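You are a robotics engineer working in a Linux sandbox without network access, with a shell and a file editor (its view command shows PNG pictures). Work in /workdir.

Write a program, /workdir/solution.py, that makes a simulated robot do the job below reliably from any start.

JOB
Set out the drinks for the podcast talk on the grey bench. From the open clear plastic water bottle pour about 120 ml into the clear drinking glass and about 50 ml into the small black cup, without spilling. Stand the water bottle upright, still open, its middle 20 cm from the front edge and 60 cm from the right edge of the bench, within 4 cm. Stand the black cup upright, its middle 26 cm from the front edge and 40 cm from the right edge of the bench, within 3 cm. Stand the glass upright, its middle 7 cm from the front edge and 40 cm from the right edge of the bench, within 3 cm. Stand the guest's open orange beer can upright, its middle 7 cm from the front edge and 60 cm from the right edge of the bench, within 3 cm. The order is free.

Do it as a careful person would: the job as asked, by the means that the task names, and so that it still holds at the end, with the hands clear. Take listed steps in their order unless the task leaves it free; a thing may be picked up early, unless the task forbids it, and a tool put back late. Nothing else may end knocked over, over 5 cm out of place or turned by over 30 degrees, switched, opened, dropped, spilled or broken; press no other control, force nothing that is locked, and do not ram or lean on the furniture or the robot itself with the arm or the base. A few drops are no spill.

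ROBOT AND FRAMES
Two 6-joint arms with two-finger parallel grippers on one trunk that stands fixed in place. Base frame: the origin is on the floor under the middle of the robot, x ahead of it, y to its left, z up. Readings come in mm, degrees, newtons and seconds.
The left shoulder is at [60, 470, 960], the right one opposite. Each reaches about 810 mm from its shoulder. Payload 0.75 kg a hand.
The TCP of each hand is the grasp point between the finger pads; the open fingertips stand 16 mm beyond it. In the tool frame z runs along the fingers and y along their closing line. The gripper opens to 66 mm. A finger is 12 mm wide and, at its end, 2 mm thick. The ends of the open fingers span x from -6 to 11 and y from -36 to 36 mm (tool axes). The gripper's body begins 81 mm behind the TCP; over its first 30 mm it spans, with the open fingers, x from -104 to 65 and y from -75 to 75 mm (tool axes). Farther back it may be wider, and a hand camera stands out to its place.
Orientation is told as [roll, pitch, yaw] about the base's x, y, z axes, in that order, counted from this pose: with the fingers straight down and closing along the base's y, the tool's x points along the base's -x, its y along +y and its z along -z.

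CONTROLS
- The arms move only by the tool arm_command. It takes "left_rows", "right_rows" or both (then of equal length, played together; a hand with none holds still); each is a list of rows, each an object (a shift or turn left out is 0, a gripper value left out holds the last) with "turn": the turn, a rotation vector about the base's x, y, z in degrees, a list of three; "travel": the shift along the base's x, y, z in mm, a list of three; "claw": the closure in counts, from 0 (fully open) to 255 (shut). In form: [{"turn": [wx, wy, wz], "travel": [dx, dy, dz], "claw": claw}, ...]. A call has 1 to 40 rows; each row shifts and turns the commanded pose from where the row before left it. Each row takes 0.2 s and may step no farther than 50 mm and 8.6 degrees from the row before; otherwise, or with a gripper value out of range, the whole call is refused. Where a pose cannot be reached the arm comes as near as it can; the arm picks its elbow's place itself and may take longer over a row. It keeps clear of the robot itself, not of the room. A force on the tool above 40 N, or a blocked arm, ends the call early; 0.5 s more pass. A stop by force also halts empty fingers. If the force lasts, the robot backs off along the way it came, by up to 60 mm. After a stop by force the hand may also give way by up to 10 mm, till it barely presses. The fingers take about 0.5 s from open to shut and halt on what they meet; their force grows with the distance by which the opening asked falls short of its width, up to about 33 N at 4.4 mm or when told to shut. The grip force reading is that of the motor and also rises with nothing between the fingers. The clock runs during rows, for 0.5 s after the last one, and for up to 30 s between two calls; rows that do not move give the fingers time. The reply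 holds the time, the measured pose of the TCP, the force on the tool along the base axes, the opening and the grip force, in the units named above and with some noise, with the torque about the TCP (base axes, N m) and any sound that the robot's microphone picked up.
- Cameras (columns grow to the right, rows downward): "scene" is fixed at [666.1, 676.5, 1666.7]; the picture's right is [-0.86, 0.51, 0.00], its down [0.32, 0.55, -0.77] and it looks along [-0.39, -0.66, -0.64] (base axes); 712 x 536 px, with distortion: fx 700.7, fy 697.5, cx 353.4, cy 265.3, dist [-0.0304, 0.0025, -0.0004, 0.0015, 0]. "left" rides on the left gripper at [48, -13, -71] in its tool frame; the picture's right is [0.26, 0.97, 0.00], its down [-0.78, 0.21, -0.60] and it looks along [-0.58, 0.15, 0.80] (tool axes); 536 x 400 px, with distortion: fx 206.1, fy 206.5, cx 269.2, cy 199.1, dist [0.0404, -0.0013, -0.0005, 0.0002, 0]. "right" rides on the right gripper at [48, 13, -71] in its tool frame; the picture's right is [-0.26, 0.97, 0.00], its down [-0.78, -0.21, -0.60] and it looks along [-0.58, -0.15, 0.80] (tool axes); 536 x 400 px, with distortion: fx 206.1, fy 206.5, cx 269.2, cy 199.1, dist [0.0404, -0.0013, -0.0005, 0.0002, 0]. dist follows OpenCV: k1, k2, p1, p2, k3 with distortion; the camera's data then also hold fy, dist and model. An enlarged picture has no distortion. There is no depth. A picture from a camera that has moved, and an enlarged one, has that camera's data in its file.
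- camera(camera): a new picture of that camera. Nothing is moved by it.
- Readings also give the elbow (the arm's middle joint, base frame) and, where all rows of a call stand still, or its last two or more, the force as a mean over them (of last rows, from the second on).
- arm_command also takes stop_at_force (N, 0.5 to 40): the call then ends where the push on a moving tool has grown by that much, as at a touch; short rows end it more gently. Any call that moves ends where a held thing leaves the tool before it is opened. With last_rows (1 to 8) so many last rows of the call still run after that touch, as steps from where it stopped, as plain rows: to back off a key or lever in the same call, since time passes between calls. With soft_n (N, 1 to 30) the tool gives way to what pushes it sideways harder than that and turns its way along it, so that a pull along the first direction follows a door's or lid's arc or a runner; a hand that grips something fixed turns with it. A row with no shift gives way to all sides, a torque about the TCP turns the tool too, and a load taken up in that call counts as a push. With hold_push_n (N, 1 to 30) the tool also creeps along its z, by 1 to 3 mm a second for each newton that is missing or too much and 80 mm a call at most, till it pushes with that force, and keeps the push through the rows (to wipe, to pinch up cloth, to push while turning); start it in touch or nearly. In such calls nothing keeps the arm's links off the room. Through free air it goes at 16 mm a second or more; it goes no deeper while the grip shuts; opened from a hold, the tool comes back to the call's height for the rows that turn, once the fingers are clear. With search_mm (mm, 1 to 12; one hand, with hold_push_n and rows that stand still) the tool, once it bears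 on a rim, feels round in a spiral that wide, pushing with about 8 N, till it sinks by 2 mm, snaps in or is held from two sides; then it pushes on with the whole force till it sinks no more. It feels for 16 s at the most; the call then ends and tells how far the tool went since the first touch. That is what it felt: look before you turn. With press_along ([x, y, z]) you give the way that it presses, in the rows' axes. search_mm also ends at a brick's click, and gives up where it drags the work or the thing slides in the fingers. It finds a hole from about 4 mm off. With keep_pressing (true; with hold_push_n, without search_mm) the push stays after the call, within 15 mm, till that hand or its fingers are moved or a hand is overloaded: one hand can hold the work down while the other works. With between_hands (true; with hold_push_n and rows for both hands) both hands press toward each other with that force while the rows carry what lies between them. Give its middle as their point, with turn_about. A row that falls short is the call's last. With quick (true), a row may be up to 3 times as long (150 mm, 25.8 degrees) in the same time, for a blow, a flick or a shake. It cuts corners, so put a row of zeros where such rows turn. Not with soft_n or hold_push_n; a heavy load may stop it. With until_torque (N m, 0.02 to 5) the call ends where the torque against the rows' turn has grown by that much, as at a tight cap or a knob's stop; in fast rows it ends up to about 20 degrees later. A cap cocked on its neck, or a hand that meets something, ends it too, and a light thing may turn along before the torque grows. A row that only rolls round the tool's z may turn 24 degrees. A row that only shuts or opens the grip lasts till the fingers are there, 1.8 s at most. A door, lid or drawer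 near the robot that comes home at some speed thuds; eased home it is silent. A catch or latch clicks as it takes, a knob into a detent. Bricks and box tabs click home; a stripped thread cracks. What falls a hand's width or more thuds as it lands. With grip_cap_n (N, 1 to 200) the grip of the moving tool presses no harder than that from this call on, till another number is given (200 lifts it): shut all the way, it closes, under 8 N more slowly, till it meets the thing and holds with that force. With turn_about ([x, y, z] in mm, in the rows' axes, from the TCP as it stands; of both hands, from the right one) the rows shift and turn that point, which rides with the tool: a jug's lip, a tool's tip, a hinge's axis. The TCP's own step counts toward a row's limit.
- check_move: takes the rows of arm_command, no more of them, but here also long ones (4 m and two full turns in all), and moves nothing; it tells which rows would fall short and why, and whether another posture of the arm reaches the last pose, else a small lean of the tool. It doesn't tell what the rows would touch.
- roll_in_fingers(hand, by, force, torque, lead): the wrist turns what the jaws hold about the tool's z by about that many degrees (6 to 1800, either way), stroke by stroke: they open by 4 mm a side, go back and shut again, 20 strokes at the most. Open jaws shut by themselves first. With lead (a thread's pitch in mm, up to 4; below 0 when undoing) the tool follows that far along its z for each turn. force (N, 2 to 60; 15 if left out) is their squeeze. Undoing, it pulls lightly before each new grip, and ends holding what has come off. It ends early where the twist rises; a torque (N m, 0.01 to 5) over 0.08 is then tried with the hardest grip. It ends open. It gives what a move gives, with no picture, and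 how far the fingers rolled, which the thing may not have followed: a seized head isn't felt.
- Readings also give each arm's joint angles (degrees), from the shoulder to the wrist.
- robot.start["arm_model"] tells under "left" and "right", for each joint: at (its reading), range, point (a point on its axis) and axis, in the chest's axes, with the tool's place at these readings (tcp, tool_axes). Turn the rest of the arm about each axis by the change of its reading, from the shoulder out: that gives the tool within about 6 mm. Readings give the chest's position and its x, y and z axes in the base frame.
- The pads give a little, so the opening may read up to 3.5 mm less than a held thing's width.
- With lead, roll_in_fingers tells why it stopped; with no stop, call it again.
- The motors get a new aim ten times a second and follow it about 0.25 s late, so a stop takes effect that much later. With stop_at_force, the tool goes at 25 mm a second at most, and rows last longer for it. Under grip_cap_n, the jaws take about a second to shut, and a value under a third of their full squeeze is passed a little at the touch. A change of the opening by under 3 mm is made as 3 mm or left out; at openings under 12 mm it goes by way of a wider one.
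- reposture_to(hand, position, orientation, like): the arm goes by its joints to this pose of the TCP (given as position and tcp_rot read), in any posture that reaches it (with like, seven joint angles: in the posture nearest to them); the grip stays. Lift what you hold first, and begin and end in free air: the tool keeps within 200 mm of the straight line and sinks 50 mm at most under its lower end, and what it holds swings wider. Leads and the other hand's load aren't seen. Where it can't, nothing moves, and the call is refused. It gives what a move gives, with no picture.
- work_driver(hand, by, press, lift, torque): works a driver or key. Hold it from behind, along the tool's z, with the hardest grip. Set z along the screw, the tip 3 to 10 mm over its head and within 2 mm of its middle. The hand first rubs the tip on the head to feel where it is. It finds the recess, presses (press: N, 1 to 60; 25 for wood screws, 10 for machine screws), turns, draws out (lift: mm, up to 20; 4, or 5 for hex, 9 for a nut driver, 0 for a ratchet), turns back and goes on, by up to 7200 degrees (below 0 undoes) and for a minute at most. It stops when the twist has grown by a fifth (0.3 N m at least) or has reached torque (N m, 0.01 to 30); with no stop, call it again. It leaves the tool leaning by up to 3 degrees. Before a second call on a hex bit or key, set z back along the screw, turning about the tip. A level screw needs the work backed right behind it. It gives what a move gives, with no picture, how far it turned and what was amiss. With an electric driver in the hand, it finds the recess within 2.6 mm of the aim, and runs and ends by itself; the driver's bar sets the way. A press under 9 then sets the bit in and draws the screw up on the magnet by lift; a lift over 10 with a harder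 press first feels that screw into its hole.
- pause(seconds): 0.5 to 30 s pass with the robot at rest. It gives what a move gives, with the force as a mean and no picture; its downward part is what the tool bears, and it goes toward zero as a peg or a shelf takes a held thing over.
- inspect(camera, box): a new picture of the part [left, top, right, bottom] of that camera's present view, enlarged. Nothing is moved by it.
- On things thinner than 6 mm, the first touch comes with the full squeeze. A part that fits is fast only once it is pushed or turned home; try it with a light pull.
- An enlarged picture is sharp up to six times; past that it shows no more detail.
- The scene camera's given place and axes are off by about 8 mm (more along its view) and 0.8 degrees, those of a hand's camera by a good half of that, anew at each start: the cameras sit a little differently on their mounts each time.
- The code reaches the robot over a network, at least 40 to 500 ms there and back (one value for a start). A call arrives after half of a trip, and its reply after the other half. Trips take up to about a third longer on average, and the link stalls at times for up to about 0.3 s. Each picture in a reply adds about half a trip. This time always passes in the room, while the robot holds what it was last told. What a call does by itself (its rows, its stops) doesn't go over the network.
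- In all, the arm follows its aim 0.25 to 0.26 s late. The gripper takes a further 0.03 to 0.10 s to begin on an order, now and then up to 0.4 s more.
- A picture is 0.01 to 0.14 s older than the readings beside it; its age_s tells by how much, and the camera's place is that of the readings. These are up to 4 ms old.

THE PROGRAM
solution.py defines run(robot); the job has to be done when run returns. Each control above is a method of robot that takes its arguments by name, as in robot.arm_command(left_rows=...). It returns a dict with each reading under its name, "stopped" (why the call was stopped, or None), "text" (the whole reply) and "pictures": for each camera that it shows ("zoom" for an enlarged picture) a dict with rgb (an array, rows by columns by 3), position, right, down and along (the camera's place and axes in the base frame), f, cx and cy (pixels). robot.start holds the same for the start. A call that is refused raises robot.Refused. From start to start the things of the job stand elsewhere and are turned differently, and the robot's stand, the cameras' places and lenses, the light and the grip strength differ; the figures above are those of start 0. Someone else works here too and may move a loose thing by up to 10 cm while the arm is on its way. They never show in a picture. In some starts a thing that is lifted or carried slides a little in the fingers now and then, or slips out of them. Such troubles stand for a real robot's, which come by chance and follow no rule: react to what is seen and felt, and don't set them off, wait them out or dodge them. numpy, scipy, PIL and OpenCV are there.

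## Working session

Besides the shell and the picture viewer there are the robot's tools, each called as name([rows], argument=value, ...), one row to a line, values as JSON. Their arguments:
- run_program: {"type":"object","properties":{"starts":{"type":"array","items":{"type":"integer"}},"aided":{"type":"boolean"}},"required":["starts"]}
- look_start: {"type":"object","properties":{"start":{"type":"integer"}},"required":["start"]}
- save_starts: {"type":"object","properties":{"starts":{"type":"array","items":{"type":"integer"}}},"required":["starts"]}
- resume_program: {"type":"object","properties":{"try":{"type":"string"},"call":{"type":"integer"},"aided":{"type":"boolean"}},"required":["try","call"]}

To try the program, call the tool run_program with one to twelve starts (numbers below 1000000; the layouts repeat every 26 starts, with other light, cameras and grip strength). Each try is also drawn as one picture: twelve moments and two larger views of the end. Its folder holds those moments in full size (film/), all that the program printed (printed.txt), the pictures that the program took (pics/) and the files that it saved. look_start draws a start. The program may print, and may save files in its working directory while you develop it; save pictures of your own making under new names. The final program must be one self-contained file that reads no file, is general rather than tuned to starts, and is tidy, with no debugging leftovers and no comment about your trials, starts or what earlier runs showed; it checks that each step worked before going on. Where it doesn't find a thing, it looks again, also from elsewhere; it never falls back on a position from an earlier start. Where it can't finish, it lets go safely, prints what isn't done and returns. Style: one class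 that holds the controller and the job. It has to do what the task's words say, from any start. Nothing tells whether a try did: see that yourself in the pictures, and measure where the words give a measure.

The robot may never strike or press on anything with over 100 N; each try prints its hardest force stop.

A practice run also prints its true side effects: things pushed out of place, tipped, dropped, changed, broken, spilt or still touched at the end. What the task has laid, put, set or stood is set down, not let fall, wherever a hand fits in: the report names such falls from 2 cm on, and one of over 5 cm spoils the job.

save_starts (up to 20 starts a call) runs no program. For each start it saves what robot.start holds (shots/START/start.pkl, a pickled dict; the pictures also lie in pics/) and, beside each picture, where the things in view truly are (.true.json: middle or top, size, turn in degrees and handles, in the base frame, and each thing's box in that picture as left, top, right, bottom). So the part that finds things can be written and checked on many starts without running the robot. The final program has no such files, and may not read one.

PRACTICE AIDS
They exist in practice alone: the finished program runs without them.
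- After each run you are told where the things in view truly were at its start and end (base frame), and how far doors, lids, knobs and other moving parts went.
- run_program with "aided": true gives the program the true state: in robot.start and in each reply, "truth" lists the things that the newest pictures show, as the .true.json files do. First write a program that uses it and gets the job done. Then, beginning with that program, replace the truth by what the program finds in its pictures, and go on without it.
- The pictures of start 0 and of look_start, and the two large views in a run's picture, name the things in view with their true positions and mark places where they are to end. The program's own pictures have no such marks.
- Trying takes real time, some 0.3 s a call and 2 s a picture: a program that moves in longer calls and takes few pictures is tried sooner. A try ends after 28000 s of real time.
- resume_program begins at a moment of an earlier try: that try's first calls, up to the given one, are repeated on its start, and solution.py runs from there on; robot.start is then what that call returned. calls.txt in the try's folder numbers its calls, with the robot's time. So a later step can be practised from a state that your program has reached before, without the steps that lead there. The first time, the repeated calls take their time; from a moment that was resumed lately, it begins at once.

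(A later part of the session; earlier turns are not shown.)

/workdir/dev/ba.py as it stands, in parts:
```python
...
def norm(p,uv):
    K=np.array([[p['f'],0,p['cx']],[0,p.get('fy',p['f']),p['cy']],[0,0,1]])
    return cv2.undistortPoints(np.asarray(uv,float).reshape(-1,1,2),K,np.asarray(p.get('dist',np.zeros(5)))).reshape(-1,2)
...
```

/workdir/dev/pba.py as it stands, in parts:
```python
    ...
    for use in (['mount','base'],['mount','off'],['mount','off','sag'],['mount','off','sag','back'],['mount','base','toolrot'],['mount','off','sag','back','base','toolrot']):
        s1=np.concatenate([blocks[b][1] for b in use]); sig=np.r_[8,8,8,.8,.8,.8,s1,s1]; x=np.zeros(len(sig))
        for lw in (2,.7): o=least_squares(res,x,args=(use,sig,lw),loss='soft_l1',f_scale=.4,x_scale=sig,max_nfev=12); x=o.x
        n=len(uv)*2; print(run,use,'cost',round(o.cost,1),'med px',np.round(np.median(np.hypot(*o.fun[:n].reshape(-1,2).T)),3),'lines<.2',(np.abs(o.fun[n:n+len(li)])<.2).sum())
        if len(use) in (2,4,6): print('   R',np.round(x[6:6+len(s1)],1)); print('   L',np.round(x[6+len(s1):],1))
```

```bash
cd /workdir; export OMP_NUM_THREADS=1; sed -e "s/sig=np.r_\[8,8,8,.8,.8,.8,s1,s1\]/sig=np.r_[8,8,8,.8,.8,.8,s1]/" -e "s/; print('   L',np.round(x\[6+len(s1):\],1))//" -e "s/for use in (\['mount','base'\].*/for use in (['mount','off'],['mount','off','sag'],['mount','off','back'],['mount','off','sag','back'],['mount','off','sag','back','base']):/" -e "s/if len(use) in (2,4,6): print/print/" dev/pba.py > dev/pba1.py; (timeout 550 python3 dev/pba1.py 011_start10 > /tmp/p10.txt 2>&1 &  timeout 550 python3 dev/pba1.py 011_start4 011_start5 > /tmp/p4.txt 2>&1; wait); cat /tmp/p10.txt /tmp/p4.txt
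```

```text
011_start10 ['mount', 'off'] cost 282.8 med px 0.346 lines<.2 772
   R [ 5.6  1.8 -2.  -0.5 -0.   0.2 -0.4 -0.1  0.5  1.7 -1.4  1.5]
011_start10 ['mount', 'off', 'sag'] cost 280.9 med px 0.347 lines<.2 782
   R [ 5.6  1.9 -2.1 -0.5 -0.   0.1 -0.3 -0.1  0.4  1.7 -1.4  1.7  0.   0.   0.  -0.  -0.1  0.2]
011_start10 ['mount', 'off', 'back'] cost 280.6 med px 0.343 lines<.2 779
   R [ 5.6  1.9 -2.  -0.5 -0.   0.1 -0.4 -0.1  0.4  1.7 -1.4  1.6 -0.  -0.   0.1 -0.  -0.   0. ]
011_start10 ['mount', 'off', 'sag', 'back'] cost 280.1 med px 0.346 lines<.2 783
   R [ 5.6  1.9 -2.1 -0.5 -0.   0.1 -0.3 -0.1  0.4  1.7 -1.4  1.7  0.  -0.  -0.  -0.1 -0.  -0.1 -0.  -0.   0.1 -0.  -0.   0. ]
011_start10 ['mount', 'off', 'sag', 'back', 'base'] cost 278.0 med px 0.343 lines<.2 798
   R [ 5.5  1.8 -2.1 -0.5  0.   0.1 -0.3 -0.   0.5  1.8 -1.4  1.7  0.  -0.  -0.  -0.  -0.   0.   0.  -0.   0.1  0.  -0.   0.  -3.   1.5 -2.9  0.  -0.2 -0.1]
011_start4 ['mount', 'off'] cost 230.9 med px 0.346 lines<.2 953
   R [-0.9 -0.6  2.5  0.1 -0.1 -0.2  0.6 -0.1 -0.2 -1.8 -1.6 -1.5]
011_start4 ['mount', 'off', 'sag'] cost 229.0 med px 0.342 lines<.2 963
   R [-0.8 -0.6  2.3  0.1 -0.1 -0.2  0.6 -0.1  0.1 -1.8 -1.6 -1.5 -0.   0.  -0.1  0.  -0.  -0.2]
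011_start4 ['mount', 'off', 'back'] cost 230.6 med px 0.346 lines<.2 961
   R [-0.9 -0.6  2.6  0.1 -0.1 -0.2  0.6 -0.  -0.2 -1.8 -1.6 -1.5  0.  -0.  -0.   0.   0.   0. ]
011_start4 ['mount', 'off', 'sag', 'back'] cost 228.7 med px 0.34 lines<.2 959
   R [-0.9 -0.6  2.3  0.1 -0.1 -0.2  0.6 -0.1  0.1 -1.8 -1.6 -1.5  0.   0.  -0.1 -0.   0.  -0.9 -0.  -0.   0.   0.  -0.   0.1]
011_start4 ['mount', 'off', 'sag', 'back', 'base'] cost 228.5 med px 0.339 lines<.2 957
   R [-0.8 -0.6  2.2  0.1 -0.1 -0.2  0.6 -0.1  0.1 -1.8 -1.6 -1.5 -0.   0.  -0.1 -0.   0.  -1.   0.  -0.   0.   0.  -0.   0.1  0.2 -0.2  0.2 -0.   0.  -0. ]
011_start5 ['mount', 'off'] cost 276.7 med px 0.355 lines<.2 862
   R [-5.9 -1.1  4.4  0.3 -0.3 -0.4  1.1 -0.2 -0.1 -2.9  2.2 -2.3]
011_start5 ['mount', 'off', 'sag'] cost 273.1 med px 0.347 lines<.2 883
   R [-6.2 -1.   4.8  0.3 -0.3 -0.3  1.1 -0.2 -0.1 -2.9  2.2 -2.3 -0.   0.   0.   0.2  0.1  0.7]
011_start5 ['mount', 'off', 'back'] cost 273.9 med px 0.355 lines<.2 872
   R [-6.  -1.   4.6  0.3 -0.3 -0.5  1.1 -0.2 -0.  -2.9  2.2 -2.2 -0.  -0.  -0.   0.  -0.   0.1]
011_start5 ['mount', 'off', 'sag', 'back'] cost 271.7 med px 0.352 lines<.2 879
   R [-6.2 -1.   4.7  0.3 -0.3 -0.3  1.1 -0.2 -0.  -2.9  2.2 -2.3  0.   0.  -0.   0.1  0.1  1.4  0.  -0.  -0.   0.  -0.  -0.1]
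011_start5 ['mount', 'off', 'sag', 'back', 'base'] cost 270.9 med px 0.347 lines<.2 890
   R [-6.1 -1.   4.7  0.3 -0.3 -0.3  1.1 -0.2 -0.1 -2.9  2.2 -2.4 -0.   0.   0.   0.   0.1  1.2 -0.  -0.1 -0.   0.  -0.  -0.  -0.  -0.   0.  -0.   0.1 -0.1]
```

```bash
cd /workdir
cat dev/ls.py; ls shots/0 shots/0/pics; python3 - <<'E'
import json,glob
t=json.load(open(glob.glob('shots/0/pics/*scene.true.json')[0]))
print(json.dumps(t)[:1500])
E
```

```text
import pickle, json, numpy as np, cv2
ims=[]
for s in range(26):
    d=pickle.load(open(f'shots/{s}/start.pkl','rb'))
    T={}
    for c in ['scene','left','right']:
        for t in json.load(open(f'shots/{s}/pics/000_{c}.true.json'))['things']:
            T[t['name']]=t
    p=d['pictures']['scene']
    print(s, p['position'], p['along'], p['f'], d['left_position'],d['right_position'],d['right_tcp_rot'])
    print('    ','; '.join(n.split()[-1]+str([int(x) for x in T[n]['centre'][:2]]) for n in ['water bottle','glass','mixing cup','open beer can','face towel','hair dryer','green spray bottle'] if n in T and 'centre' in T[n]), [T[n]['size'] for n in ['water bottle','glass','mixing cup','open beer can'] if n in T] if s%6==0 else '', [n for n in T if n not in ['water bottle','glass','mixing cup','open beer can','face towel','hair dryer','green spray bottle','green spray bottle trigger','foam windscreen','desk microphone','cutting comb','neck brush']])
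    im=p['rgb'].copy(); cv2.putText(im,str(s),(10,30),0,1,(255,255,0),2); ims.append(im)
for k in range(0,26,6):
    L=ims[k:k+6]; L+= [np.zeros_like(ims[0])]*(6-len(L))
    cv2.imwrite(f'dev/m{k//6}.png',np.vstack([np.hstack(L[:3]),np.hstack(L[3:])])[...,::-1])
shots/0:
pics
start.pkl

shots/0/pics:
000_left.json
000_left.png
000_left.true.json
000_right.json
000_right.png
000_right.true.json
000_scene.json
000_scene.png
000_scene.true.json
{"time_s": 0.0, "things": [{"name": "water bottle", "centre": [572.0, 53.0, 1021.0], "size": [64.0, 64.0, 213.0], "yaw": 87.0, "tilt": 0, "foot_top_z": [915.0, 1128.0], "box": [133, 292, 200, 435]}, {"name": "glass", "centre": [508.0, -100.0, 961.0], "size": [80.0, 78.0, 92.0], "yaw": 32.0, "tilt": 0, "foot_top_z": [915.0, 1007.0], "box": [146, 268, 207, 346]}, {"name": "mixing cup", "centre": [386.0, -22.0, 940.0], "size": [64.0, 62.0, 50.0], "yaw": -100.0, "tilt": 0, "foot_top_z": [915.0, 965.0], "box": [255, 296, 299, 348]}, {"name": "open beer can", "centre": [335.0, 279.0, 972.0], "size": [66.0, 64.0, 115.0], "yaw": -174.0, "tilt": 0, "foot_top_z": [915.0, 1030.0], "box": [393, 391, 453, 488]}, {"name": "face towel", "centre": [521.0, -426.0, 918.0], "corners": [[667.0, -578.0, 918.0], [669.0, -276.0, 918.0], [366.0, -267.0, 918.0], [363.0, -570.0, 921.0]], "top_z": 921.0, "own_corners": [[366.0, -267.0, 918.0], [363.0, -570.0, 921.0], [667.0, -578.0, 918.0], [669.0, -276.0, 918.0]], "lies_open": 1.0, "box": [19, 162, 230, 298]}, {"name": "green spray bottle", "centre": [647.0, 513.0, 1032.0], "size": [86.0, 70.0, 234.0], "yaw": -160.0, "tilt": 0, "foot_top_z": [915.0, 1149.0]}, {"name": "hair dryer", "centre": [667.0, 318.0, 942.0], "size": [170.0, 195.0, 80.0], "yaw": -90.0, "tilt": 9, "foot_top_z": [883.0, 1002.0], "handles":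 [[714.0, 274.0, 940.0]], "box": [165, 504, 243, 540]}]}
```

```bash
cd /workdir; cat > dev/truth.py <<'E'
import json, numpy as np
def truth(s):
    T={}
    for c in ['scene','left','right']:
        for t in json.load(open(f'/workdir/shots/{s}/pics/000_{c}.true.json'))['things']: T[t['name']]=t
    return T
def offset(T):
    o=None
    if 'face towel' in T: o=np.array(T['face towel']['centre'][:2])-[521,-426]
    elif 'hair dryer' in T: o=np.array(T['hair dryer']['centre'][:2])-[667,318]
    return np.round(o/50)*50
if __name__=='__main__':
  import pickle
  SL=np.array([60,470]);SR=np.array([60,-470])
  for s in range(26):
    T=truth(s); o=offset(T); d=pickle.load(open(f'/workdir/shots/{s}/start.pkl','rb'))
    out=f'{s:2d} o{o.astype(int)} '
    for n,k,g in [('water bottle','B',(490,0)),('glass','G',(360,-200)),('mixing cup','C',(550,-200)),('open beer can','K',(360,0))]:
        if n in T:
            p=np.array(T[n]['centre'][:2]); g=g+o
            out+=f"{k}({p[0]-o[0]:.0f},{p[1]-o[1]:.0f}) R{np.linalg.norm(p-SR):.0f}/{np.linalg.norm(g-SR):.0f} "+(f"L{np.linalg.norm(p-SL):.0f}/{np.linalg.norm(g-SL):.0f} " if k in 'BK' else '')
    print(out,'cam',np.round(d['pictures']['scene']['position']).astype(int))
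E
python3 dev/truth.py
```

```text
 0 o[0 0] B(572,53) R732/637 L660/637 G(508,-100) R581/404 C(386,-22) R554/559 K(335,279) R798/558 L335/558  cam [ 666  676 1667]Traceback (most recent call last):
  File "/workdir/dev/truth.py", line 16, in <module>
    T=truth(s); o=offset(T); d=pickle.load(open(f'/workdir/shots/{s}/start.pkl','rb'))
                  ~~~~~~^^^
  File "/workdir/dev/truth.py", line 11, in offset
    return np.round(o/50)*50
                    ~^~~
TypeError: unsupported operand type(s) for /: 'NoneType' and 'int'
```

View /workdir/start0/pics/000_scene.png

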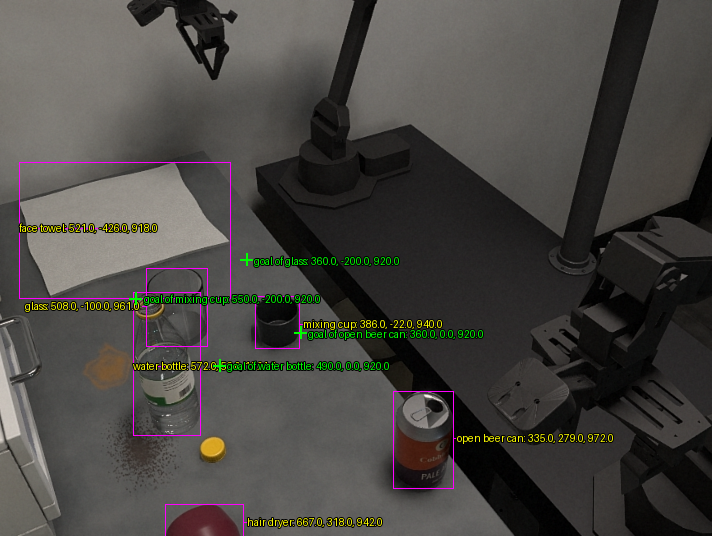

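```bash
cd /workdir; python3 - <<'E'
s=open('dev/truth.py').read()
s=s.replace("    return np.round(o/50)*50","    elif 'green spray bottle' in T: o=np.array(T['green spray bottle']['centre'][:2])-[647,513]\n    if o is None: return np.array([np.nan,np.nan])\n    return np.round(o/50)*50")
s=s.replace("o=offset(T); d=","o=np.nan_to_num(offset(T),nan=1); d=")
open('dev/truth.py','w').write(s)
E
python3 dev/truth.py
```

```text
 0 o[0 0] B(572,53) R732/637 L660/637 G(508,-100) R581/404 C(386,-22) R554/559 K(335,279) R798/558 L335/558  cam [ 666  676 1667]
 1 o[   0 -100] B(544,53) R643/567 L708/714 G(606,-164) R584/345 C(331,-69) R405/519 K(459,255) R742/476 L508/644  cam [ 342  675 1850]
 2 o[ -50 -100] B(545,-5) R568/530 L721/685 G(560,-157) R498/302 C(316,-96) R343/472 K(460,110) R594/447 L578/622  cam [ 225  616 1879]
 3 o[   0 -100] B(591,19) R658/567 L765/714 G(612,-133) R601/345 C(479,-192) R455/519 K(433,126) R621/476 L580/644  cam [-287 -509 1274]
 4 o[0 0] B(622,48) R764/637 L703/637 G(569,-159) R596/404 C(402,-166) R458/559 K(408,256) R805/558 L409/558  cam [ 404  673 1802]
 5 o[0 0] B(526,-39) R635/637 L690/637 G(559,-173) R581/404 C(436,-202) R462/559 K(327,229) R748/558 L360/558  cam [ 125  576 1823]
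 6 o[-50 -50] B(622,-49) R632/566 L765/644 G(601,-194) R541/333 C(468,-201) R420/492 K(392,192) R674/489 L433/577  cam [-111 1096 1733]
 7 o[ 50 -50] B(590,-39) R694/638 L806/708 G(550,-194) R585/413 C(399,-201) R446/583 K(351,287) R785/547 L413/627  cam [ 892 -481 1654]
 8 o[0 0] B(601,-53) R683/637 L752/637 G(439,-184) R475/404 C(315,-85) R462/559 K(380,178) R723/558 L433/558  cam [-280 -320 1460]
 9 o[1 1] B(611,-138) R645/638 L820/637 G(633,-269) R609/405 C(509,-251) R501/561 K(468,115) R715/559 L541/557  cam [ 654  599 1849]
10 o[0 0] B(552,12) R689/637 L672/637 G(598,-145) R629/404 C(410,-163) R466/559 K(364,99) R645/558 L480/558  cam [ -32  581 1702]
11 o[-50 -50] B(519,-1) R586/566 L662/644 G(480,-93) R494/333 C(372,-101) R413/492 K(471,288) R795/489 L429/577  cam [-189 -375 1700]
12 o[   0 -100] B(520,45) R620/567 L698/714 G(617,-193) R584/345 C(469,-205) R441/519 K(351,159) R604/476 L504/644  cam [ 362 -563 1830]
13 o[-50 -50] B(576,-10) R621/566 L706/644 G(438,-113) R449/333 C(337,-24) R456/492 K(376,295) R763/489 L348/577  cam [ 681 -506 1626]
14 o[-50 -50] B(566,-1) R619/566 L692/644 G(602,-116) R578/333 C(327,-97) R389/492 K(330,130) R592/489 L448/577  cam [ 792 -506 1570]
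15 o[   0 -150] B(556,-64) R558/536 L845/755 G(568,-196) R523/323 C(386,-128) R378/504 K(472,244) R698/439 L558/689  cam [ 914  -75 1907]
16 o[-50 -50] B(520,-18) R574/566 L676/644 G(475,-168) R444/333 C(352,-89) R410/492 K(356,224) R689/489 L385/577  cam [-306 -373 1572]
17 o[  0 -50] B(533,24) R649/601 L685/675 G(553,-113) R581/372 C(357,-103) R434/537 K(440,206) R732/516 L493/600  cam [ 862 -219 1860]
18 o[-50 -50] B(610,-10) R647/566 L729/644 G(621,-125) R590/333 C(381,-135) R393/492 K(403,302) R779/489 L365/577  cam [ 620 -539 1684]
19 o[ 50 -50] B(609,-51) R704/638 L828/708 G(493,-169) R544/413 C(368,-209) R416/583 K(345,180) R687/547 L477/627  cam [ -57 1094 2277]
20 o[-50 -50] B(518,31) R608/566 L637/644 G(578,-190) R521/333 C(359,-135) R378/492 K(329,165) R625/489 L417/577  cam [ 302  664 1840]
21 o[-50 -50] B(530,10) R601/566 L661/644 G(560,-88) R559/333 C(358,-175) R349/492 K(418,298) R781/489 L380/577  cam [ -27  593 1757]
22 o[ -50 -100] B(588,31) R624/530 L720/685 G(522,-151) R467/302 C(335,-36) R403/472 K(358,129) R557/447 L506/622  cam [-114 -127 2276]
23 o[0 0] B(543,22) R689/637 L659/637 G(525,-88) R602/404 C(367,-219) R397/559 K(396,264) R807/558 L394/558  cam [-157 -324 1653]
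24 o[0 0] B(574,52) R733/637 L663/637 G(538,-137) R583/404 C(379,-120) R474/559 K(369,106) R654/558 L477/558  cam [ 657  719 1670]
25 o[0 0] B(588,-24) R691/637 L723/637 G(548,-155) R581/404 C(328,-65) R486/559 K(463,141) R732/558 L520/558  cam [ 622  719 1621]
```

```bash
cd /workdir; python3 - <<'E'
import pickle,glob
for r in ['003_start3','004_start4','008_start10','010_start10']:
    try: L=pickle.load(open(f'runs/{r}/log.pkl','rb'))
    except Exception as e: print(r,e); continue
    for v in L:
        if 'Z' in v['tag']: p=v['pic']; print(r,v['tag'],p['rgb'].shape,round(p['f']),round(p['cx']),round(p['cy']),list(p.keys()) if v is L[-1] else '')
E
cat dev/mont.py; ls runs/010_start10 runs/010_start10/pics | head -60 | tr '\n' ' '; head -5 runs/010_start10/calls.txt
```

```text
003_start3 [Errno 2] No such file or directory: 'runs/003_start3/log.pkl'
004_start4 sceneZ:grip (539, 712, 3) 2378 169 954 
004_start4 sceneZ:grip (539, 712, 3) 2552 524 512 
004_start4 sceneZ:grip (539, 712, 3) 2485 414 613 
004_start4 sceneZ:grip (539, 712, 3) 2485 414 613 ['position', 'right', 'down', 'along', 'f', 'cx', 'cy', 'age_s', 'rgb']
010_start10 sceneZ:64 (539, 712, 3) 2808 574 551 
010_start10 leftZ:64 (396, 536, 3) 976 243 320 
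010_start10 sceneZ:68 (539, 712, 3) 2808 574 551 
010_start10 leftZ:68 (396, 536, 3) 976 243 320 
010_start10 sceneZ:72 (539, 712, 3) 2808 574 551 
010_start10 leftZ:72 (396, 536, 3) 976 243 320 
010_start10 sceneZ:74 (539, 712, 3) 2808 574 551 
010_start10 leftZ:74 (396, 536, 3) 976 243 320 
010_start10 sceneZ:76 (539, 712, 3) 2808 574 551 
010_start10 leftZ:76 (396, 536, 3) 976 243 320 
010_start10 sceneZ:78 (539, 712, 3) 2808 574 551 
010_start10 leftZ:78 (396, 536, 3) 976 243 320 
010_start10 sceneZ:80 (539, 712, 3) 2808 574 551 
010_start10 leftZ:80 (396, 536, 3) 976 243 320 
010_start10 sceneZ:82 (539, 712, 3) 2808 574 551 
010_start10 leftZ:82 (396, 536, 3) 976 243 320 
010_start10 sceneZ:84 (539, 712, 3) 2808 574 551 
010_start10 leftZ:84 (396, 536, 3) 976 243 320 
010_start10 sceneZ:86 (539, 712, 3) 2808 574 551 
010_start10 leftZ:86 (396, 536, 3) 976 243 320 
010_start10 sceneZ:70 (539, 712, 3) 2808 574 551 
010_start10 leftZ:70 (396, 536, 3) 976 243 320 ['position', 'right', 'down', 'along', 'f', 'cx', 'cy', 'age_s', 'rgb']
import sys, cv2, numpy as np
def mont(files,out,cols=3,h=None,gain=1.0,label=True):
    ims=[]
    for f in files:
        im=cv2.imread(f) if isinstance(f,str) else f
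        if h: im=cv2.resize(im,(int(im.shape[1]*h/im.shape[0]),h),interpolation=cv2.INTER_AREA if h<im.shape[0] else cv2.INTER_CUBIC)
        if gain!=1: im=(255*(im/255.)**(1/gain)).astype(np.uint8)
        if label and isinstance(f,str): cv2.putText(im,f.split('/')[-1][:-4],(4,14),0,0.45,(0,255,255),1)
        ims.append(im)
    H=max(i.shape[0] for i in ims); W=max(i.shape[1] for i in ims)
    rows=(len(ims)+cols-1)//cols
    M=np.zeros((rows*H,cols*W,3),np.uint8)
    for k,i in enumerate(ims): M[k//cols*H:k//cols*H+i.shape[0],k%cols*W:k%cols*W+i.shape[1]]=i
    cv2.imwrite(out,M)
if __name__=='__main__':
    import argparse
    a=argparse.ArgumentParser(); a.add_argument('f',nargs='+'); a.add_argument('-c',type=int,default=3); a.add_argument('-H',type=int); a.add_argument('-g',type=float,default=1.); a.add_argument('-o',default='/workdir/dev/m.png')
    a=a.parse_args(); mont(a.f,a.o,a.c,a.H,a.g)
runs/010_start10: calls.txt data.pkl film film.png log.pkl log.txt pics printed.txt solution.py  runs/010_start10/pics: 000_left.json 000_left.png 000_right.json 000_right.png 000_scene.json 000_scene.png 010_right.json 010_right.png 013_right.json 013_right.png 016_left.json 016_left.png 021_right.json 021_right.png 022_zoom.json 022_zoom.png 023_zoom.json 023_zoom.png 025_right.json 025_right.png 026_zoom.json 026_zoom.png 027_zoom.json 027_zoom.png 030_right.json 030_right.png 031_zoom.json 031_zoom.png 032_zoom.json 032_zoom.png 034_right.json 034_right.png 035_zoom.json 035_zoom.png 036_zoom.json 036_zoom.png 038_right.json 038_right.png 039_zoom.json 039_zoom.png 040_zoom.json 040_zoom.png 043_right.json 043_right.png 044_zoom.json 044_zoom.png 045_zoom.json 045_zoom.png 1 4.0 s reposture_to
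2 5.2 s arm_command
3 7.4 s arm_command
4 8.2 s arm_command
5 9.2 s arm_command
```

```bash
cd /workdir; export OMP_NUM_THREADS=1; sed -e "s/for use in (\['mount','base'\].*/for use in (['mount','off'],):/" dev/pba.py > dev/pba2.py; python3 dev/pba2.py 005_start10 005_start4; python3 - <<'E'
import pickle,numpy as np
for s in range(26):
    d=pickle.load(open(f'shots/{s}/start.pkl','rb'))
    if s in(0,1,2,3,7,9,15): print(s,d['chest position'],d['left_joint angles'],d['right_joint angles'],d['right_position'])
p=d['pictures']['right']; print({k:v for k,v in p.items() if k!='rgb'})
E
cat runs/010_start10/log.txt | cut -c1-220 | head -24
```

```text
005_start10 ['mount', 'off'] cost 157.4 med px 0.293 lines<.2 479
   R [ 5.1  1.6 -1.9 -0.6  0.  -0.1 -0.5 -0.3  0.3  1.8 -1.1  1.8]
   L [-3.3  0.8 -5.2  0.3  0.3  0.   1.1 -0.2  0.  -2.9 -0.7  0.5]
005_start4 ['mount', 'off'] cost 153.4 med px 0.291 lines<.2 500
   R [-1.2 -0.5  1.9  0.1 -0.1 -0.1  0.7  0.2 -0.6 -1.8 -1.4 -1.5]
   L [-1.9 -2.3  7.   0.4 -0.2  0.2  0.  -0.3  0.3 -0.2  0.7  2.8]
0 [0.0, 0.1, 960.1] [0.1, -19.3, 0.0, 90.9, -0.1, 108.9, 0.1] [-0.1, -19.3, 0.0, 90.7, 0.1, 109.0, 0.0] [300.4, -469.9, 1158.5]
1 [-0.1, 0.0, 960.0] [0.1, -19.4, 0.0, 90.9, -0.1, 108.9, 0.1] [48.8, -1.6, 0.0, 61.0, 0.0, 121.2, 48.8] [262.5, -238.4, 1214.4]
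2 [-0.0, -0.0, 959.9] [0.0, -19.3, 0.0, 90.9, 0.0, 108.8, 0.1] [36.1, -6.6, 0.0, 66.7, -0.1, 120.5, 36.0] [288.4, -303.5, 1214.6]
3 [-0.0, -0.1, 960.1] [0.0, -19.3, 0.0, 90.8, -0.1, 108.9, -0.2] [48.9, -1.9, 0.0, 61.3, 0.0, 121.1, 48.8] [261.5, -239.5, 1214.9]
7 [0.0, -0.1, 960.1] [0.1, -19.4, 0.0, 90.9, -0.1, 108.9, 0.2] [49.0, 5.1, 0.0, 52.4, 0.1, 122.9, 49.0] [281.3, -215.2, 1215.0]
9 [0.2, -0.1, 960.1] [0.1, -19.3, 0.0, 90.8, -0.1, 108.9, 0.1] [48.8, -1.5, 0.0, 60.8, 0.0, 121.2, 48.8] [262.5, -238.1, 1214.7]
15 [0.1, -0.1, 960.0] [0.1, -19.3, 0.0, 90.8, -0.1, 108.9, 0.1] [36.3, -5.2, 0.0, 65.0, 0.1, 120.7, 36.3] [293.2, -298.1, 1215.0]
{'position': array([ 253.2, -457.5, 1230.1]), 'right': array([ 0.2587,  0.9659, -0.0031]), 'down': array([ 0.7794, -0.2068,  0.5914]), 'along': array([ 0.5706, -0.1554, -0.8063]), 'f': 206.1, 'cx': 269.2, 'cy': 199.1, 'fy': 206.5, 'dist': array([ 0.0404, -0.0013, -0.0005,  0.0002,  0.    ]), 'model': 'radial', 'age_s': 0.03}
repo t 4.0 r [ 411.4  -38.9 1156.5] err [ 0.9 -1.  -8.5] J [  64.1   10.7   79.6  123.9  -50.2 -113.5] dJ [ 0.1 -0.2 -1.1  0.3 -0.3 -0.6] w 66.0 0.0
path miss [ 0.6 -0.5 -2.8] [ 0.2  1.  -0.3] t 5.2 r [ 458.3  -21.7 1082.2] err [-0.6  0.4 -2.3] J [ 60.9  19.7  90.3  83.6 -41.1 -71.5] dJ [-0.1 -0.2  0.4 -1.6 -0.   1. ] w 66.0 0.1
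path miss [-0.3  0.3 -2.6] [ 0.2  0.4 -0. ] t 7.4 r [ 551.7   12.3 1082.4] err [ -1.8   0.2 -11.1] J [ 53.7  35.2  64.8  93.6 -33.7 -87.1] dJ [-0.2 -0.1 -1.2  0.1  0.  -0.4] w 66.0 0.1
path miss [ 0.1  0.8 -1.3] [-0.3 -0.1  0.2] t 8.2 r [ 552.1   12.8 1083.7] err [ -2.1   0.9 -13.2] J [ 53.7  35.4  64.6  93.1 -33.7 -87.4] dJ [-0.2 -0.3 -1.1 -0.6  0.  -0.2] w 66.0 0.0
path miss [ 0.   0.6 -1.1] [ 0.9  0.6 -0.2] t 9.2 r [ 552.    12.6 1083.9] err [  1.6   6.6 -40.5] J [ 53.7  35.3  64.4  94.  -33.7 -86.8] dJ [-0.2 -2.8 -0.8 -0.4  0.   0.2] w 66.0 0.1
path miss [-0.4  1.3  2. ] [ 0.5 -0.3  0.1] t 12.7 r [ 551.6   13.3 1007. ] err [-2.4  4.3  1.1] J [ 53.8  40.1  71.5  75.4 -35.  -65.5] dJ [-0.4 -0.2  0.5 -0.4 -0.2 -0. ] w 66.0 0.0
 water bottle [556.0, 1.0, 1023.0] tilt 6 yaw 144.0 [913.0, 1134.0]
claw t 14.6 r [ 551.7   13.5 1004.2] err [-2.3  4.5 -1.7] J [ 53.8  40.3  71.6  75.2 -35.1 -65.6] dJ [-0.4 -0.4  0.4 -0.2 -0.1  0.1] w 59.8 29.0
 water bottle [556.0, -2.0, 1023.0] tilt 7 yaw 143.0 [912.0, 1135.0]
path miss [ 3.7 -1.7  6.1] [ 0.2 -0.8 -0.4] t 16.8 r [ 555.4   11.8 1050.3] err [  3.    5.3 -52.8] J [ 53.5  37.6  67.6  84.  -34.2 -76.5] dJ [-0.1 -3.8 -0.8 -0.4  0.1  0.2] w 59.8 29.1
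path miss [-0.8  0.8  0.9] [-0.  -0.   0.2] t 17.7 r [ 550.9   14.3 1045.1] err [  5.2   4.7 -43.6] J [ 53.9  37.4  68.6  84.3 -33.9 -76.4] dJ [ 0.1 -3.7  0.1 -0.7 -0.1  0.4] w 59.8 28.9
 water bottle [555.0, -1.0, 1063.0] tilt 8 yaw 144.0 [952.0, 1174.0]
repo t 20.8 l [ 434.7   96.9 1189. ] err [ 1.8  1.8 -2.6] J [  48.3   -4.3  100.4  -55.7   11.1 -111.9] dJ [ 0.2 -0.1 -0.  -0.6 -0.4  0.1] w 66.0 0.0
path miss [ 1.2 -0.3  0.3] [-0.2 -0.5  0. ] t 22.4 r [ 558.2  -29.1 1044.5] err [  4.4   5.7 -42.4] J [ 50.3  31.6  79.1  74.3 -31.7 -66.4] dJ [-0.1 -3.8  0.2 -0.5 -0.   0.1] w 59.8 29.0
path miss [ 0.7 -1.2  0.1] [-0.1 -0.4 -0.5] t 26.5 r [ 557.7  -30.  1005.6] err [-0.8  2.2 -9.7] J [ 47.2  33.8  87.2  38.9 -32.1  27.3] dJ [-0.1 -0.7  0.2 -0.7 -0.9  0.7] w 59.8 28.2
path miss [0.3 0.6 4.1] [-0.1 -0.4  0. ] t 27.8 r [ 556.2  -25.1 1013.6] err [  2.8   0.6 -50. ] J [ 47.5  33.4  86.6  38.3 -31.5  31.4] dJ [ 0.1 -3.5 -0.9 -0.7 -0.5  1.1] w 59.8 29.4
64 water bottle [566.0, -55.0, 1023.0] tilt 72 yaw 174.0 [947.0, 1099.0]
path miss [-0.   0.3  2.1] [ 0.5 -0.2  0. ] t 29.9 r [ 555.   -22.8 1015.8] err [ -1.2  -1.3 -17.6] J [ 47.6  33.6  86.4  37.5 -32.1  36.8] dJ [ 0.1 -0.7 -0.9 -0.3 -0.9  0.2] w 59.8 28.8
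68 water bottle [565.0, -54.0, 1023.0] tilt 76 yaw 179.0 [954.0, 1091.0]
path miss [-0.1 -0.9  1.5] [ 0.3 -0.2 -0.1] t 32.0 r [ 554.2  -21.9 1019.7] err [  2.3   1.2 -50.9] J [ 47.8  33.3  86.3  37.2 -32.3  40.6] dJ [ 0.1 -3.4 -1.1  0.  -0.6  0.1] w 59.8 29.2
72 water bottle [564.0, -53.0, 1026.0] tilt 80 yaw -176.0 [964.0, 1088.0]
path miss [-0.2 -0.7 -0.7] [ 0.2  0.2 -0.1] t 34.0 r [ 553.8  -20.9 1019.7] err [ -1.   -2.4 -18.1] J [ 47.8  33.4  86.2  37.3 -32.3  42.6] dJ [ 0.2 -0.7 -1.2 -0.  -0.3  0. ] w 59.8 28.8
74 water bottle [564.0, -52.0, 1024.0] tilt 82 yaw -174.0 [966.0, 1083.0]
path miss [-0.4  0.4 -2.5] [-0.3  0.2  0.2] t 35.8 r [ 553.4  -19.1 1020.2] err [ -0.8  -2.3 -20.4] J [ 47.9  33.5  86.   36.8 -32.   44.5] dJ [ 0.1 -0.8 -1.2 -0.2 -0.6  0.1] w 59.8 28.8
```

```bash
mkdir -p /workdir/src; cd /workdir; cat > src/00_head.py <<'E'
"""Sets out the drinks on the bench: pours water into a glass and a cup and stands
glass, cup, bottle and can on their places.

Lengths are in mm, angles in degrees, volumes in ml, all in the robot's base frame.
"""
import itertools

import cv2
import numpy as np
from scipy.optimize import least_squares
from scipy.spatial.transform import Rotation

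# The arms: link lengths, joint ranges, and the signs that turn readings into model angles.
SHOULDER = {"left": np.array([60.0, 470.0, 960.0]), "right": np.array([60.0, -470.0, 960.0])}
UPPER_ARM, FOREARM, HAND, ELBOW_KINK = 305.9, 300.0, 199.7, 11.25
JOINT_RANGE = np.array([[-175, 175], [-104, 70], [2, 178], [-175, 175], [-105, 126], [-175, 175.0]])
JOINT_SIGN = {"right": np.ones(6), "left": np.array([-1, 1, 1, -1, 1, -1.0])}
FINGERS_DOWN = np.diag([-1.0, 1.0, -1.0])
WRIST_TO_TOOL = np.array([[0, 0, 1.0], [0, 1, 0], [-1, 0, 0]])
CAMERA_PLACE = {"left": np.array([48, -13, -71.0]), "right": np.array([48, 13, -71.0])}
CAMERA_AXES = {hand: np.array([[-0.2588 * s, 0.9659, 0.0], [-0.7799, -0.209 * s, -0.59],
                               [-0.57, -0.1527 * s, 0.8074]]).T for hand, s in (("left", -1), ("right", 1))}
UP = np.array([0.0, 0.0, 1.0])
BENCH = 915.0


def turn(vector):
    """Rotation matrix of a rotation vector in degrees."""
    return cv2.Rodrigues(np.radians(np.asarray(vector, float)))[0]


def turn_vector(matrix):
    return Rotation.from_matrix(matrix).as_rotvec(degrees=True)


def unit(vector):
    return vector / np.linalg.norm(vector, axis=-1, keepdims=True)


def heading(azimuth):
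    return np.array([np.cos(np.radians(azimuth)), np.sin(np.radians(azimuth)), 0.0])


def bearing(vector):
    return np.degrees(np.arctan2(vector[1], vector[0]))


def pointing(azimuth, dip):
    """Tool axes with the fingers along an azimuth, dipped below the level, closing level."""
    return turn([0, 0, azimuth]) @ turn([0, dip - 90, 0]) @ FINGERS_DOWN


def links(hand, q):
    """Elbow, wrist, TCP and tool axes of an arm at the joint angles q."""
    waist = turn([0, 0, q[0]])
    elbow = SHOULDER[hand] + waist @ turn([0, q[1] + ELBOW_KINK, 0])[:, 2] * UPPER_ARM
    forearm = waist @ turn([0, q[1] + q[2] - 90, 0])
    wrist = elbow + forearm[:, 0] * FOREARM
    axes = forearm @ turn([q[3], 0, 0]) @ turn([0, q[4], 0]) @ turn([q[5], 0, 0]) @ WRIST_TO_TOOL
    return elbow, wrist, wrist + axes[:, 2] * HAND, axes


def forward(hand, q):
    return links(hand, q)[2:]


def inverse(hand, place, axes, branch):
    """Joint angles for a tool pose, with the wrist bent the way of branch's sign; None if too far."""
    wrist = place - axes[:, 2] * HAND - SHOULDER[hand]
    cosine = (wrist @ wrist - UPPER_ARM ** 2 - FOREARM ** 2) / (2 * UPPER_ARM * FOREARM)
    if abs(cosine) > 1:
        return None
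    bend = np.arccos(cosine)
    rise = (np.arctan2(wrist[2], np.hypot(*wrist[:2]))
            + np.arctan2(FOREARM * np.sin(bend), UPPER_ARM + FOREARM * cosine))
    q = [bearing(wrist), 90 - np.degrees(rise) - ELBOW_KINK, np.degrees(bend) + ELBOW_KINK]
    rest = (turn([0, 0, q[0]]) @ turn([0, q[1] + q[2] - 90, 0])).T @ axes @ WRIST_TO_TOOL.T
    sign = 1 if branch >= 0 else -1
    return np.r_[q, np.degrees([np.arctan2(sign * rest[1, 0], -sign * rest[2, 0]),
                                sign * np.arccos(np.clip(rest[0, 0], -1, 1)),
                                np.arctan2(sign * rest[0, 1], sign * rest[0, 2])])]


def joint_room(q):
    """Degrees left before a joint reaches its limit or the wrist is straight."""
    if q is None:
        return -np.inf
    return min((q - JOINT_RANGE[:, 0]).min(), (JOINT_RANGE[:, 1] - q).min(), abs(q[4]) - 5)


def project(view, points):
    """Pixels of base-frame points in a view; points behind the camera land far outside."""
    local = (np.asarray(points, float) - view["place"]) @ view["axes"]
    plane = np.where(local[..., 2:] > 5, local[..., :2] / np.maximum(local[..., 2:], 5), 9.0)
    return view["centre"] + plane * view["focal"]


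def sight(view, pixels):
    """Base-frame unit rays through pixels of a view."""
    plane = (np.asarray(pixels, float) - view["centre"]) / view["focal"]
    return unit(np.concatenate([plane, np.ones_like(plane[..., :1])], -1)) @ view["axes"].T


class DrinksJob:
    """The controller of both arms and the cameras, and the job itself."""

    def __init__(self, robot):
        self.robot = robot
        self.state = robot.start
        self.joint_error = {hand: np.zeros(6) for hand in SHOULDER}
        self.mount_error = {camera: np.zeros(6) for camera in ("left", "right", "scene")}
        self.command = {hand: None for hand in SHOULDER}
        self.friction = {hand: np.zeros((2, 6)) for hand in SHOULDER}
        self.load = {hand: 0.0 for hand in SHOULDER}

E
cat > src/10_motion.py <<'E'
    # ------------------------------------------------------------------ motion

    def read_joints(self, hand):
        """Joint angles as the motors count them, taken from the steadier pose reading."""
        angles = np.delete(self.state[hand + "_joint angles"], 2) * JOINT_SIGN[hand]
        axes = Rotation.from_euler("xyz", self.state[hand + "_tcp_rot"], degrees=True).as_matrix()
        q = inverse(hand, np.array(self.state[hand + "_position"]), axes @ FINGERS_DOWN, angles[4])
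        return q if q is not None and np.abs(q - angles).max() < 1 else angles

    def joints(self, hand):
        return self.read_joints(hand) + self.joint_error[hand]

    def pose(self, hand):
        return forward(hand, self.joints(hand))

    def opening(self, hand):
        return self.state[hand + "_gripper_width"]

    def reposture(self, hand, q):
        """Moves through free air to a posture, which may lie on the wrist's other branch."""
        q = q - self.joint_error[hand]
        place, axes = forward(hand, q)
        self.state = self.robot.reposture_to(
            hand=hand, position=place.tolist(), like=np.insert(q * JOINT_SIGN[hand], 2, 0).tolist(),
            orientation=Rotation.from_matrix(axes @ FINGERS_DOWN).as_euler("xyz", degrees=True).tolist())
        self.command[hand] = q

    def lead(self, hand, q):
        """How far each joint's command has to lie from it to move it down (row 0) or up (row 1)."""
        height = forward(hand, q)[0][2]
        lever = np.array([forward(hand, q + step)[0][2] - height for step in np.eye(6) * 0.0573])
        bare = np.array([[-0.2, -0.75 - 2.8 * abs(lever[1]), -0.5 - 1.1 * abs(lever[2]), -0.2, -0.3, -0.2],
                         [0.2, 0.0, 0.1, 0.4, 0.2, 0.3]])
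        weight = self.load[hand] * lever * [0, 0.3, 0.3, 1.5, 1.5, 1.5]
        return bare + weight + 0.4 * np.abs(weight) * [[-1], [1]] + self.friction[hand]

    def send(self, hand, commands, claw=None):
        """Plays joint commands, one row each or more where a row would be too long."""
        rows = []
        place, axes = forward(hand, self.command[hand])
        for q in commands:
            next_place, next_axes = forward(hand, q)
            travel, twist = next_place - place, turn_vector(next_axes @ axes.T)
            count = int(max(np.linalg.norm(travel) / 49, np.linalg.norm(twist) / 8.5)) + 1
            row = {"travel": (travel / count).tolist(), "turn": (twist / count).tolist()}
            rows += [row if claw is None else {**row, "claw": claw}] * count
            place, axes = next_place, next_axes
        self.command[hand] = commands[-1]
        for first in range(0, len(rows), 40):
            self.state = self.robot.arm_command(**{hand + "_rows": rows[first:first + 40]})
            if self.state["stopped"] or "out of reach" in self.state["text"]:
                self.command[hand] = self.read_joints(hand)
                return False
        return True

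    def follow(self, hand, postures, claw=None):
        """Runs through postures, leading each joint by its sag and friction. False if stopped."""
        start = self.joints(hand)
        lead = self.command[hand] - self.read_joints(hand)
        anchor, way, commands = start, np.zeros(6, int), []
        for q in postures:
            moving = np.abs(q - anchor) > [0.03, 0.12, 0.12, 0.15, 0.12, 0.1]
            way = np.where(moving, np.sign(q - anchor), way).astype(int)
            anchor = np.where(moving, q, anchor)
            down, up = self.lead(hand, q)
            lead = np.where(way > 0, up, np.where(way < 0, down, lead))
            commands.append(q - self.joint_error[hand] + lead)
        if not self.send(hand, commands, claw):
            return False
        miss = np.clip(postures[-1] - self.joints(hand), -1, 1)
        for joint in np.flatnonzero(way):
            self.friction[hand][int(way[joint] > 0), joint] += 0.6 * miss[joint]
        self.friction[hand] = np.clip(self.friction[hand], -1, 1)
        return True

    def line(self, hand, start, place, axes, step=30, pivot=np.zeros(3)):
        """Postures along which the tool point pivot runs straight from start to a pose; None if it can't."""
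        first_place, first_axes = forward(hand, start)
        twist = turn_vector(axes @ first_axes.T)
        count = int(max(np.linalg.norm(place - first_place) / step, np.linalg.norm(twist) / (2 + step / 8))) + 1
        begin, end = first_place + first_axes @ pivot, place + axes @ pivot
        postures = []
        for share in np.arange(1, count + 1) / count:
            between = turn(twist * share) @ first_axes
            q = inverse(hand, begin + (end - begin) * share - between @ pivot, between, start[4])
            if joint_room(q) < 2 or np.abs(q - (postures or [start])[-1]).max() > 60:
                return None
            postures.append(q)
        return postures

    def move(self, hand, place, axes, step=30, within=None, pivot=np.zeros(3), claw=None):
        """Straight move, step mm a row, corrected until it ends within so many mm. False if stopped."""
        for _ in range(1 if within is None else 6):
            postures = self.line(hand, self.joints(hand), place, axes, step, pivot)
            if postures is None:
                raise RuntimeError(f"the {hand} arm can't reach {np.round(place)}")
            if not self.follow(hand, postures, claw):
                return False
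            if within is None or np.linalg.norm((self.pose(hand)[0] - place) * [1, 1, 0.4]) < within:
                break
        return True

    def grip(self, hand, width):
        """Sets the opening; 0 shuts with the whole force."""
        self.send(hand, [self.command[hand]] * 3, claw=int(round(255 * (1 - width / 66))))

E
cat > src/20_cam.py <<'E'
    # ----------------------------------------------------------------- cameras

    def photograph(self, camera, box=None):
        """A new view of a camera, or of a box in it; free of distortion, with its true pose."""
        if box is None:
            picture = self.robot.camera(camera=camera)["pictures"][camera]
        else:
            picture = self.robot.inspect(camera=camera, box=[int(v) for v in box])["pictures"]["zoom"]
        focal = np.array([picture["f"], picture.get("fy", picture["f"])])
        image = np.ascontiguousarray(picture["rgb"])
        if "dist" in picture:
            lens = np.array([[focal[0], 0, picture["cx"]], [0, focal[1], picture["cy"]], [0, 0, 1]])
            maps = cv2.initUndistortRectifyMap(lens, np.asarray(picture["dist"]), None, lens,
                                               image.shape[1::-1], cv2.CV_32FC1)
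            image = cv2.remap(image, *maps, cv2.INTER_CUBIC, borderMode=cv2.BORDER_REPLICATE)
        axes = Rotation.from_matrix(np.stack([picture[k] for k in ("right", "down", "along")], 1)).as_matrix()
        view = {"camera": camera, "image": image, "focal": focal,
                "centre": np.array([picture["cx"], picture["cy"]]),
                "read": (np.asarray(picture["position"], float), axes),
                "joints": None if camera == "scene" else self.read_joints(camera)}
        self.correct(view)
        return view

    def correct(self, view):
        """Puts a view's camera where the joint and mount errors found so far say it truly was."""
        camera, (place, axes) = view["camera"], view["read"]
        mount = self.mount_error[camera]
        if camera == "scene":
            view["place"], view["axes"] = place + mount[:3], turn(mount[3:]) @ axes
            return
        read_place, read_axes = forward(camera, view["joints"])
        true_place, true_axes = forward(camera, view["joints"] + self.joint_error[camera])
        view["place"] = true_place + true_axes @ (read_axes.T @ (place - read_place) + mount[:3])
        view["axes"] = true_axes @ turn(mount[3:]) @ read_axes.T @ axes

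    def enlarge(self, view, point, radius):
        """An enlarged view of a ball round a point, from a camera that stands as it did for view."""
        height, width = view["image"].shape[:2]
        half = radius * view["focal"][0] / ((point - view["place"]) @ view["axes"][:, 2])
        half = np.clip(half / height, 1 / 12, 0.5) * np.array([width, height])
        middle = np.clip(project(view, point), half, [width, height] - half)
        return self.photograph(view["camera"], np.round(np.r_[middle - half, middle + half]))

    def looking(self, hand, eye, target, roll=0.0, above=10.0):
        """Tool pose that has the hand's camera at eye and target so many degrees off the fingers' side."""
        ray = unit(np.asarray(target, float) - eye)
        axes = pointing(bearing(ray), np.degrees(np.arcsin(-ray[2])) + 35.2 - above)
        seen = axes @ CAMERA_AXES[hand] @ [0, -np.sin(np.radians(above)), np.cos(np.radians(above))]
        axes = turn(ray * roll) @ Rotation.align_vectors([ray], [seen])[0].as_matrix() @ axes
        return eye - axes @ CAMERA_PLACE[hand], axes

E
cat > dev/dbg.py <<'E'

import pickle
np.set_printoptions(suppress=True,linewidth=200,precision=1)
_LOG=[]
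def lp(*a): _LOG.append(' '.join(str(np.round(x,2) if isinstance(x,(float,np.floating)) else x) for x in a))
NAMES={'bottle':'water bottle','glass':'glass','cup':'mixing cup','can':'open beer can'}
CAL={10:dict(right=[5.6,1.8,-2,-.5,0,.2,-.4,-.1,.5,1.7,-1.4,1.5],left=[-3.3,.8,-5.2,.3,.3,0,1.1,-.2,0,-2.9,-.7,.5]),
     4:dict(right=[-.9,-.6,2.5,.1,-.1,-.2,.6,-.1,-.2,-1.8,-1.6,-1.5],left=[-1.9,-2.3,7,.4,-.2,.2,0,-.3,.3,-.2,.7,2.8])}
class Spy:
    def __init__(s,r): s.r=r; s.truth={}; s.n=0; s.Refused=r.Refused; s.start=r.start; s.take(r.start)
    def take(s,x):
        for t in x.get('truth') or []: s.truth[t['name']]=t
        if 'time_s' in x: s.t=x['time_s']
        return x
    def __getattr__(s,k):
        def f(**a):
            s.n+=1; x=s.take(getattr(s.r,k)(**a))
            if x.get('stopped'): lp('STOPPED',s.n,x['stopped'])
            for l in x['text'].split('\n'):
                if any(w in l for w in('sound','reach','short','slip','left the','heard')): lp('TEXT',s.n,l[:200])
            return x
        return f
class Dbg(DrinksJob):
    def __init__(s,robot):
        super().__init__(Spy(robot)); s.views=[]; s.tag=''
    def cal(s,k):
        for h in SHOULDER: s.mount_error[h]=np.array(CAL[k][h][:6],float); s.joint_error[h]=np.array(CAL[k][h][6:],float)
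    def photograph(s,camera,box=None):
        v=super().photograph(camera,box); v['tag']=s.tag; v['box']=box; v['call']=s.robot.n; v['truth']=dict(s.robot.truth); v['t']=s.robot.t
        v['tool']={h:s.pose(h) for h in SHOULDER}; v['width']={h:s.opening(h) for h in SHOULDER}; s.views.append(v); return v
    def move(s,hand,place,axes,*a,**k):
        n=s.robot.n; r=super().move(hand,place,axes,*a,**k); p,R=s.pose(hand)
        lp(f'#{s.robot.n} t{s.robot.t} move',hand[0],s.robot.n-n,place,'miss',p-place,turn_vector(R@axes.T),'q',s.joints(hand).round(0),'w',s.opening(hand)); return r
    def grip(s,hand,width):
        r=super().grip(hand,width); lp(f'#{s.robot.n} grip',hand[0],width,'->',s.opening(hand),s.state[hand+'_grip_force'],s.pose(hand)[0]); return r
    def txy(s,n): return np.r_[s.robot.truth[NAMES[n]]['centre'][:2],BENCH]
    def tr(s,n):
        t=s.robot.truth[NAMES[n]]; lp('   truth',n,t['centre'],'tilt',t['tilt'],'yaw',t['yaw'],t['foot_top_z'])
    def save(s):
        pickle.dump(s.views,open('views.pkl','wb')); open('log.txt','w').write('\n'.join(_LOG)+'\n')
        pickle.dump(dict(je=s.joint_error,me=s.mount_error),open('cal.pkl','wb'))
def run(robot):
    d=Dbg(robot)
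    try: body(d)
    finally: d.save()
E
cat > dev/x.sh <<'E'
#!/bin/sh
# experiment build: src parts (without the tail) + dbg + dev/$1.py
cd /workdir; cat $(ls src/*.py | grep -v 99_) dev/dbg.py > dev/core.py; cat dev/core.py dev/$1.py > solution.py; python3 -m py_compile solution.py
E
chmod +x dev/x.sh
cat > dev/e7.py <<'E'
RIM={'glass':(39,92),'cup':(31,50)}
def carry(d,n,goal,s,dip=60):
    h='right'; c=d.txy(n); r,H=RIM[n]
    def pose(c):
        az=bearing(c-SHOULDER[h]); R=pointing(az,dip); return c+R[:,1]*s*r+UP*(H-8)+heading(az)*2,R
    p,R=pose(c)
    d.reposture(h,inverse(h,np.r_[p[:2],1130]-R[:,2]*40,R,1)); d.grip(h,30)
    d.move(h,p-R[:,2]*50,R,within=2); d.tag=n+' pre'; v=d.photograph(h)
    d.move(h,p,R,step=10,within=2); d.grip(h,0); d.tag=n+' grip'; d.photograph(h); d.enlarge(d.sc,c+UP*H,90); d.tr(n)
    d.load[h]=2.0 if n=='glass' else .3
    d.move(h,p+UP*20,R,step=6,within=3); d.photograph(h); d.tr(n)
    p2,R2=pose(goal); d.move(h,p2+UP*20,R2,step=20,within=3); d.photograph(h); d.tr(n)
    d.move(h,p2-UP*3,R2,step=4); d.load[h]=0; d.grip(h,30)
    d.move(h,p2-R2[:,2]*50,R2,step=10); d.photograph(h); d.tr(n)
    d.move(h,np.r_[p2[:2],1130]-R2[:,2]*40,R2)
def body(d):
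    d.cal(10); d.sc=d.photograph('scene')
    carry(d,'cup',np.array([370,-20,BENCH]),-1,70)
    carry(d,'glass',np.array([360,-200,BENCH]),-1,60)
    carry(d,'cup',np.array([550,-200,BENCH]),-1,70)
E
dev/x.sh e7
```

```text
(no output)
```

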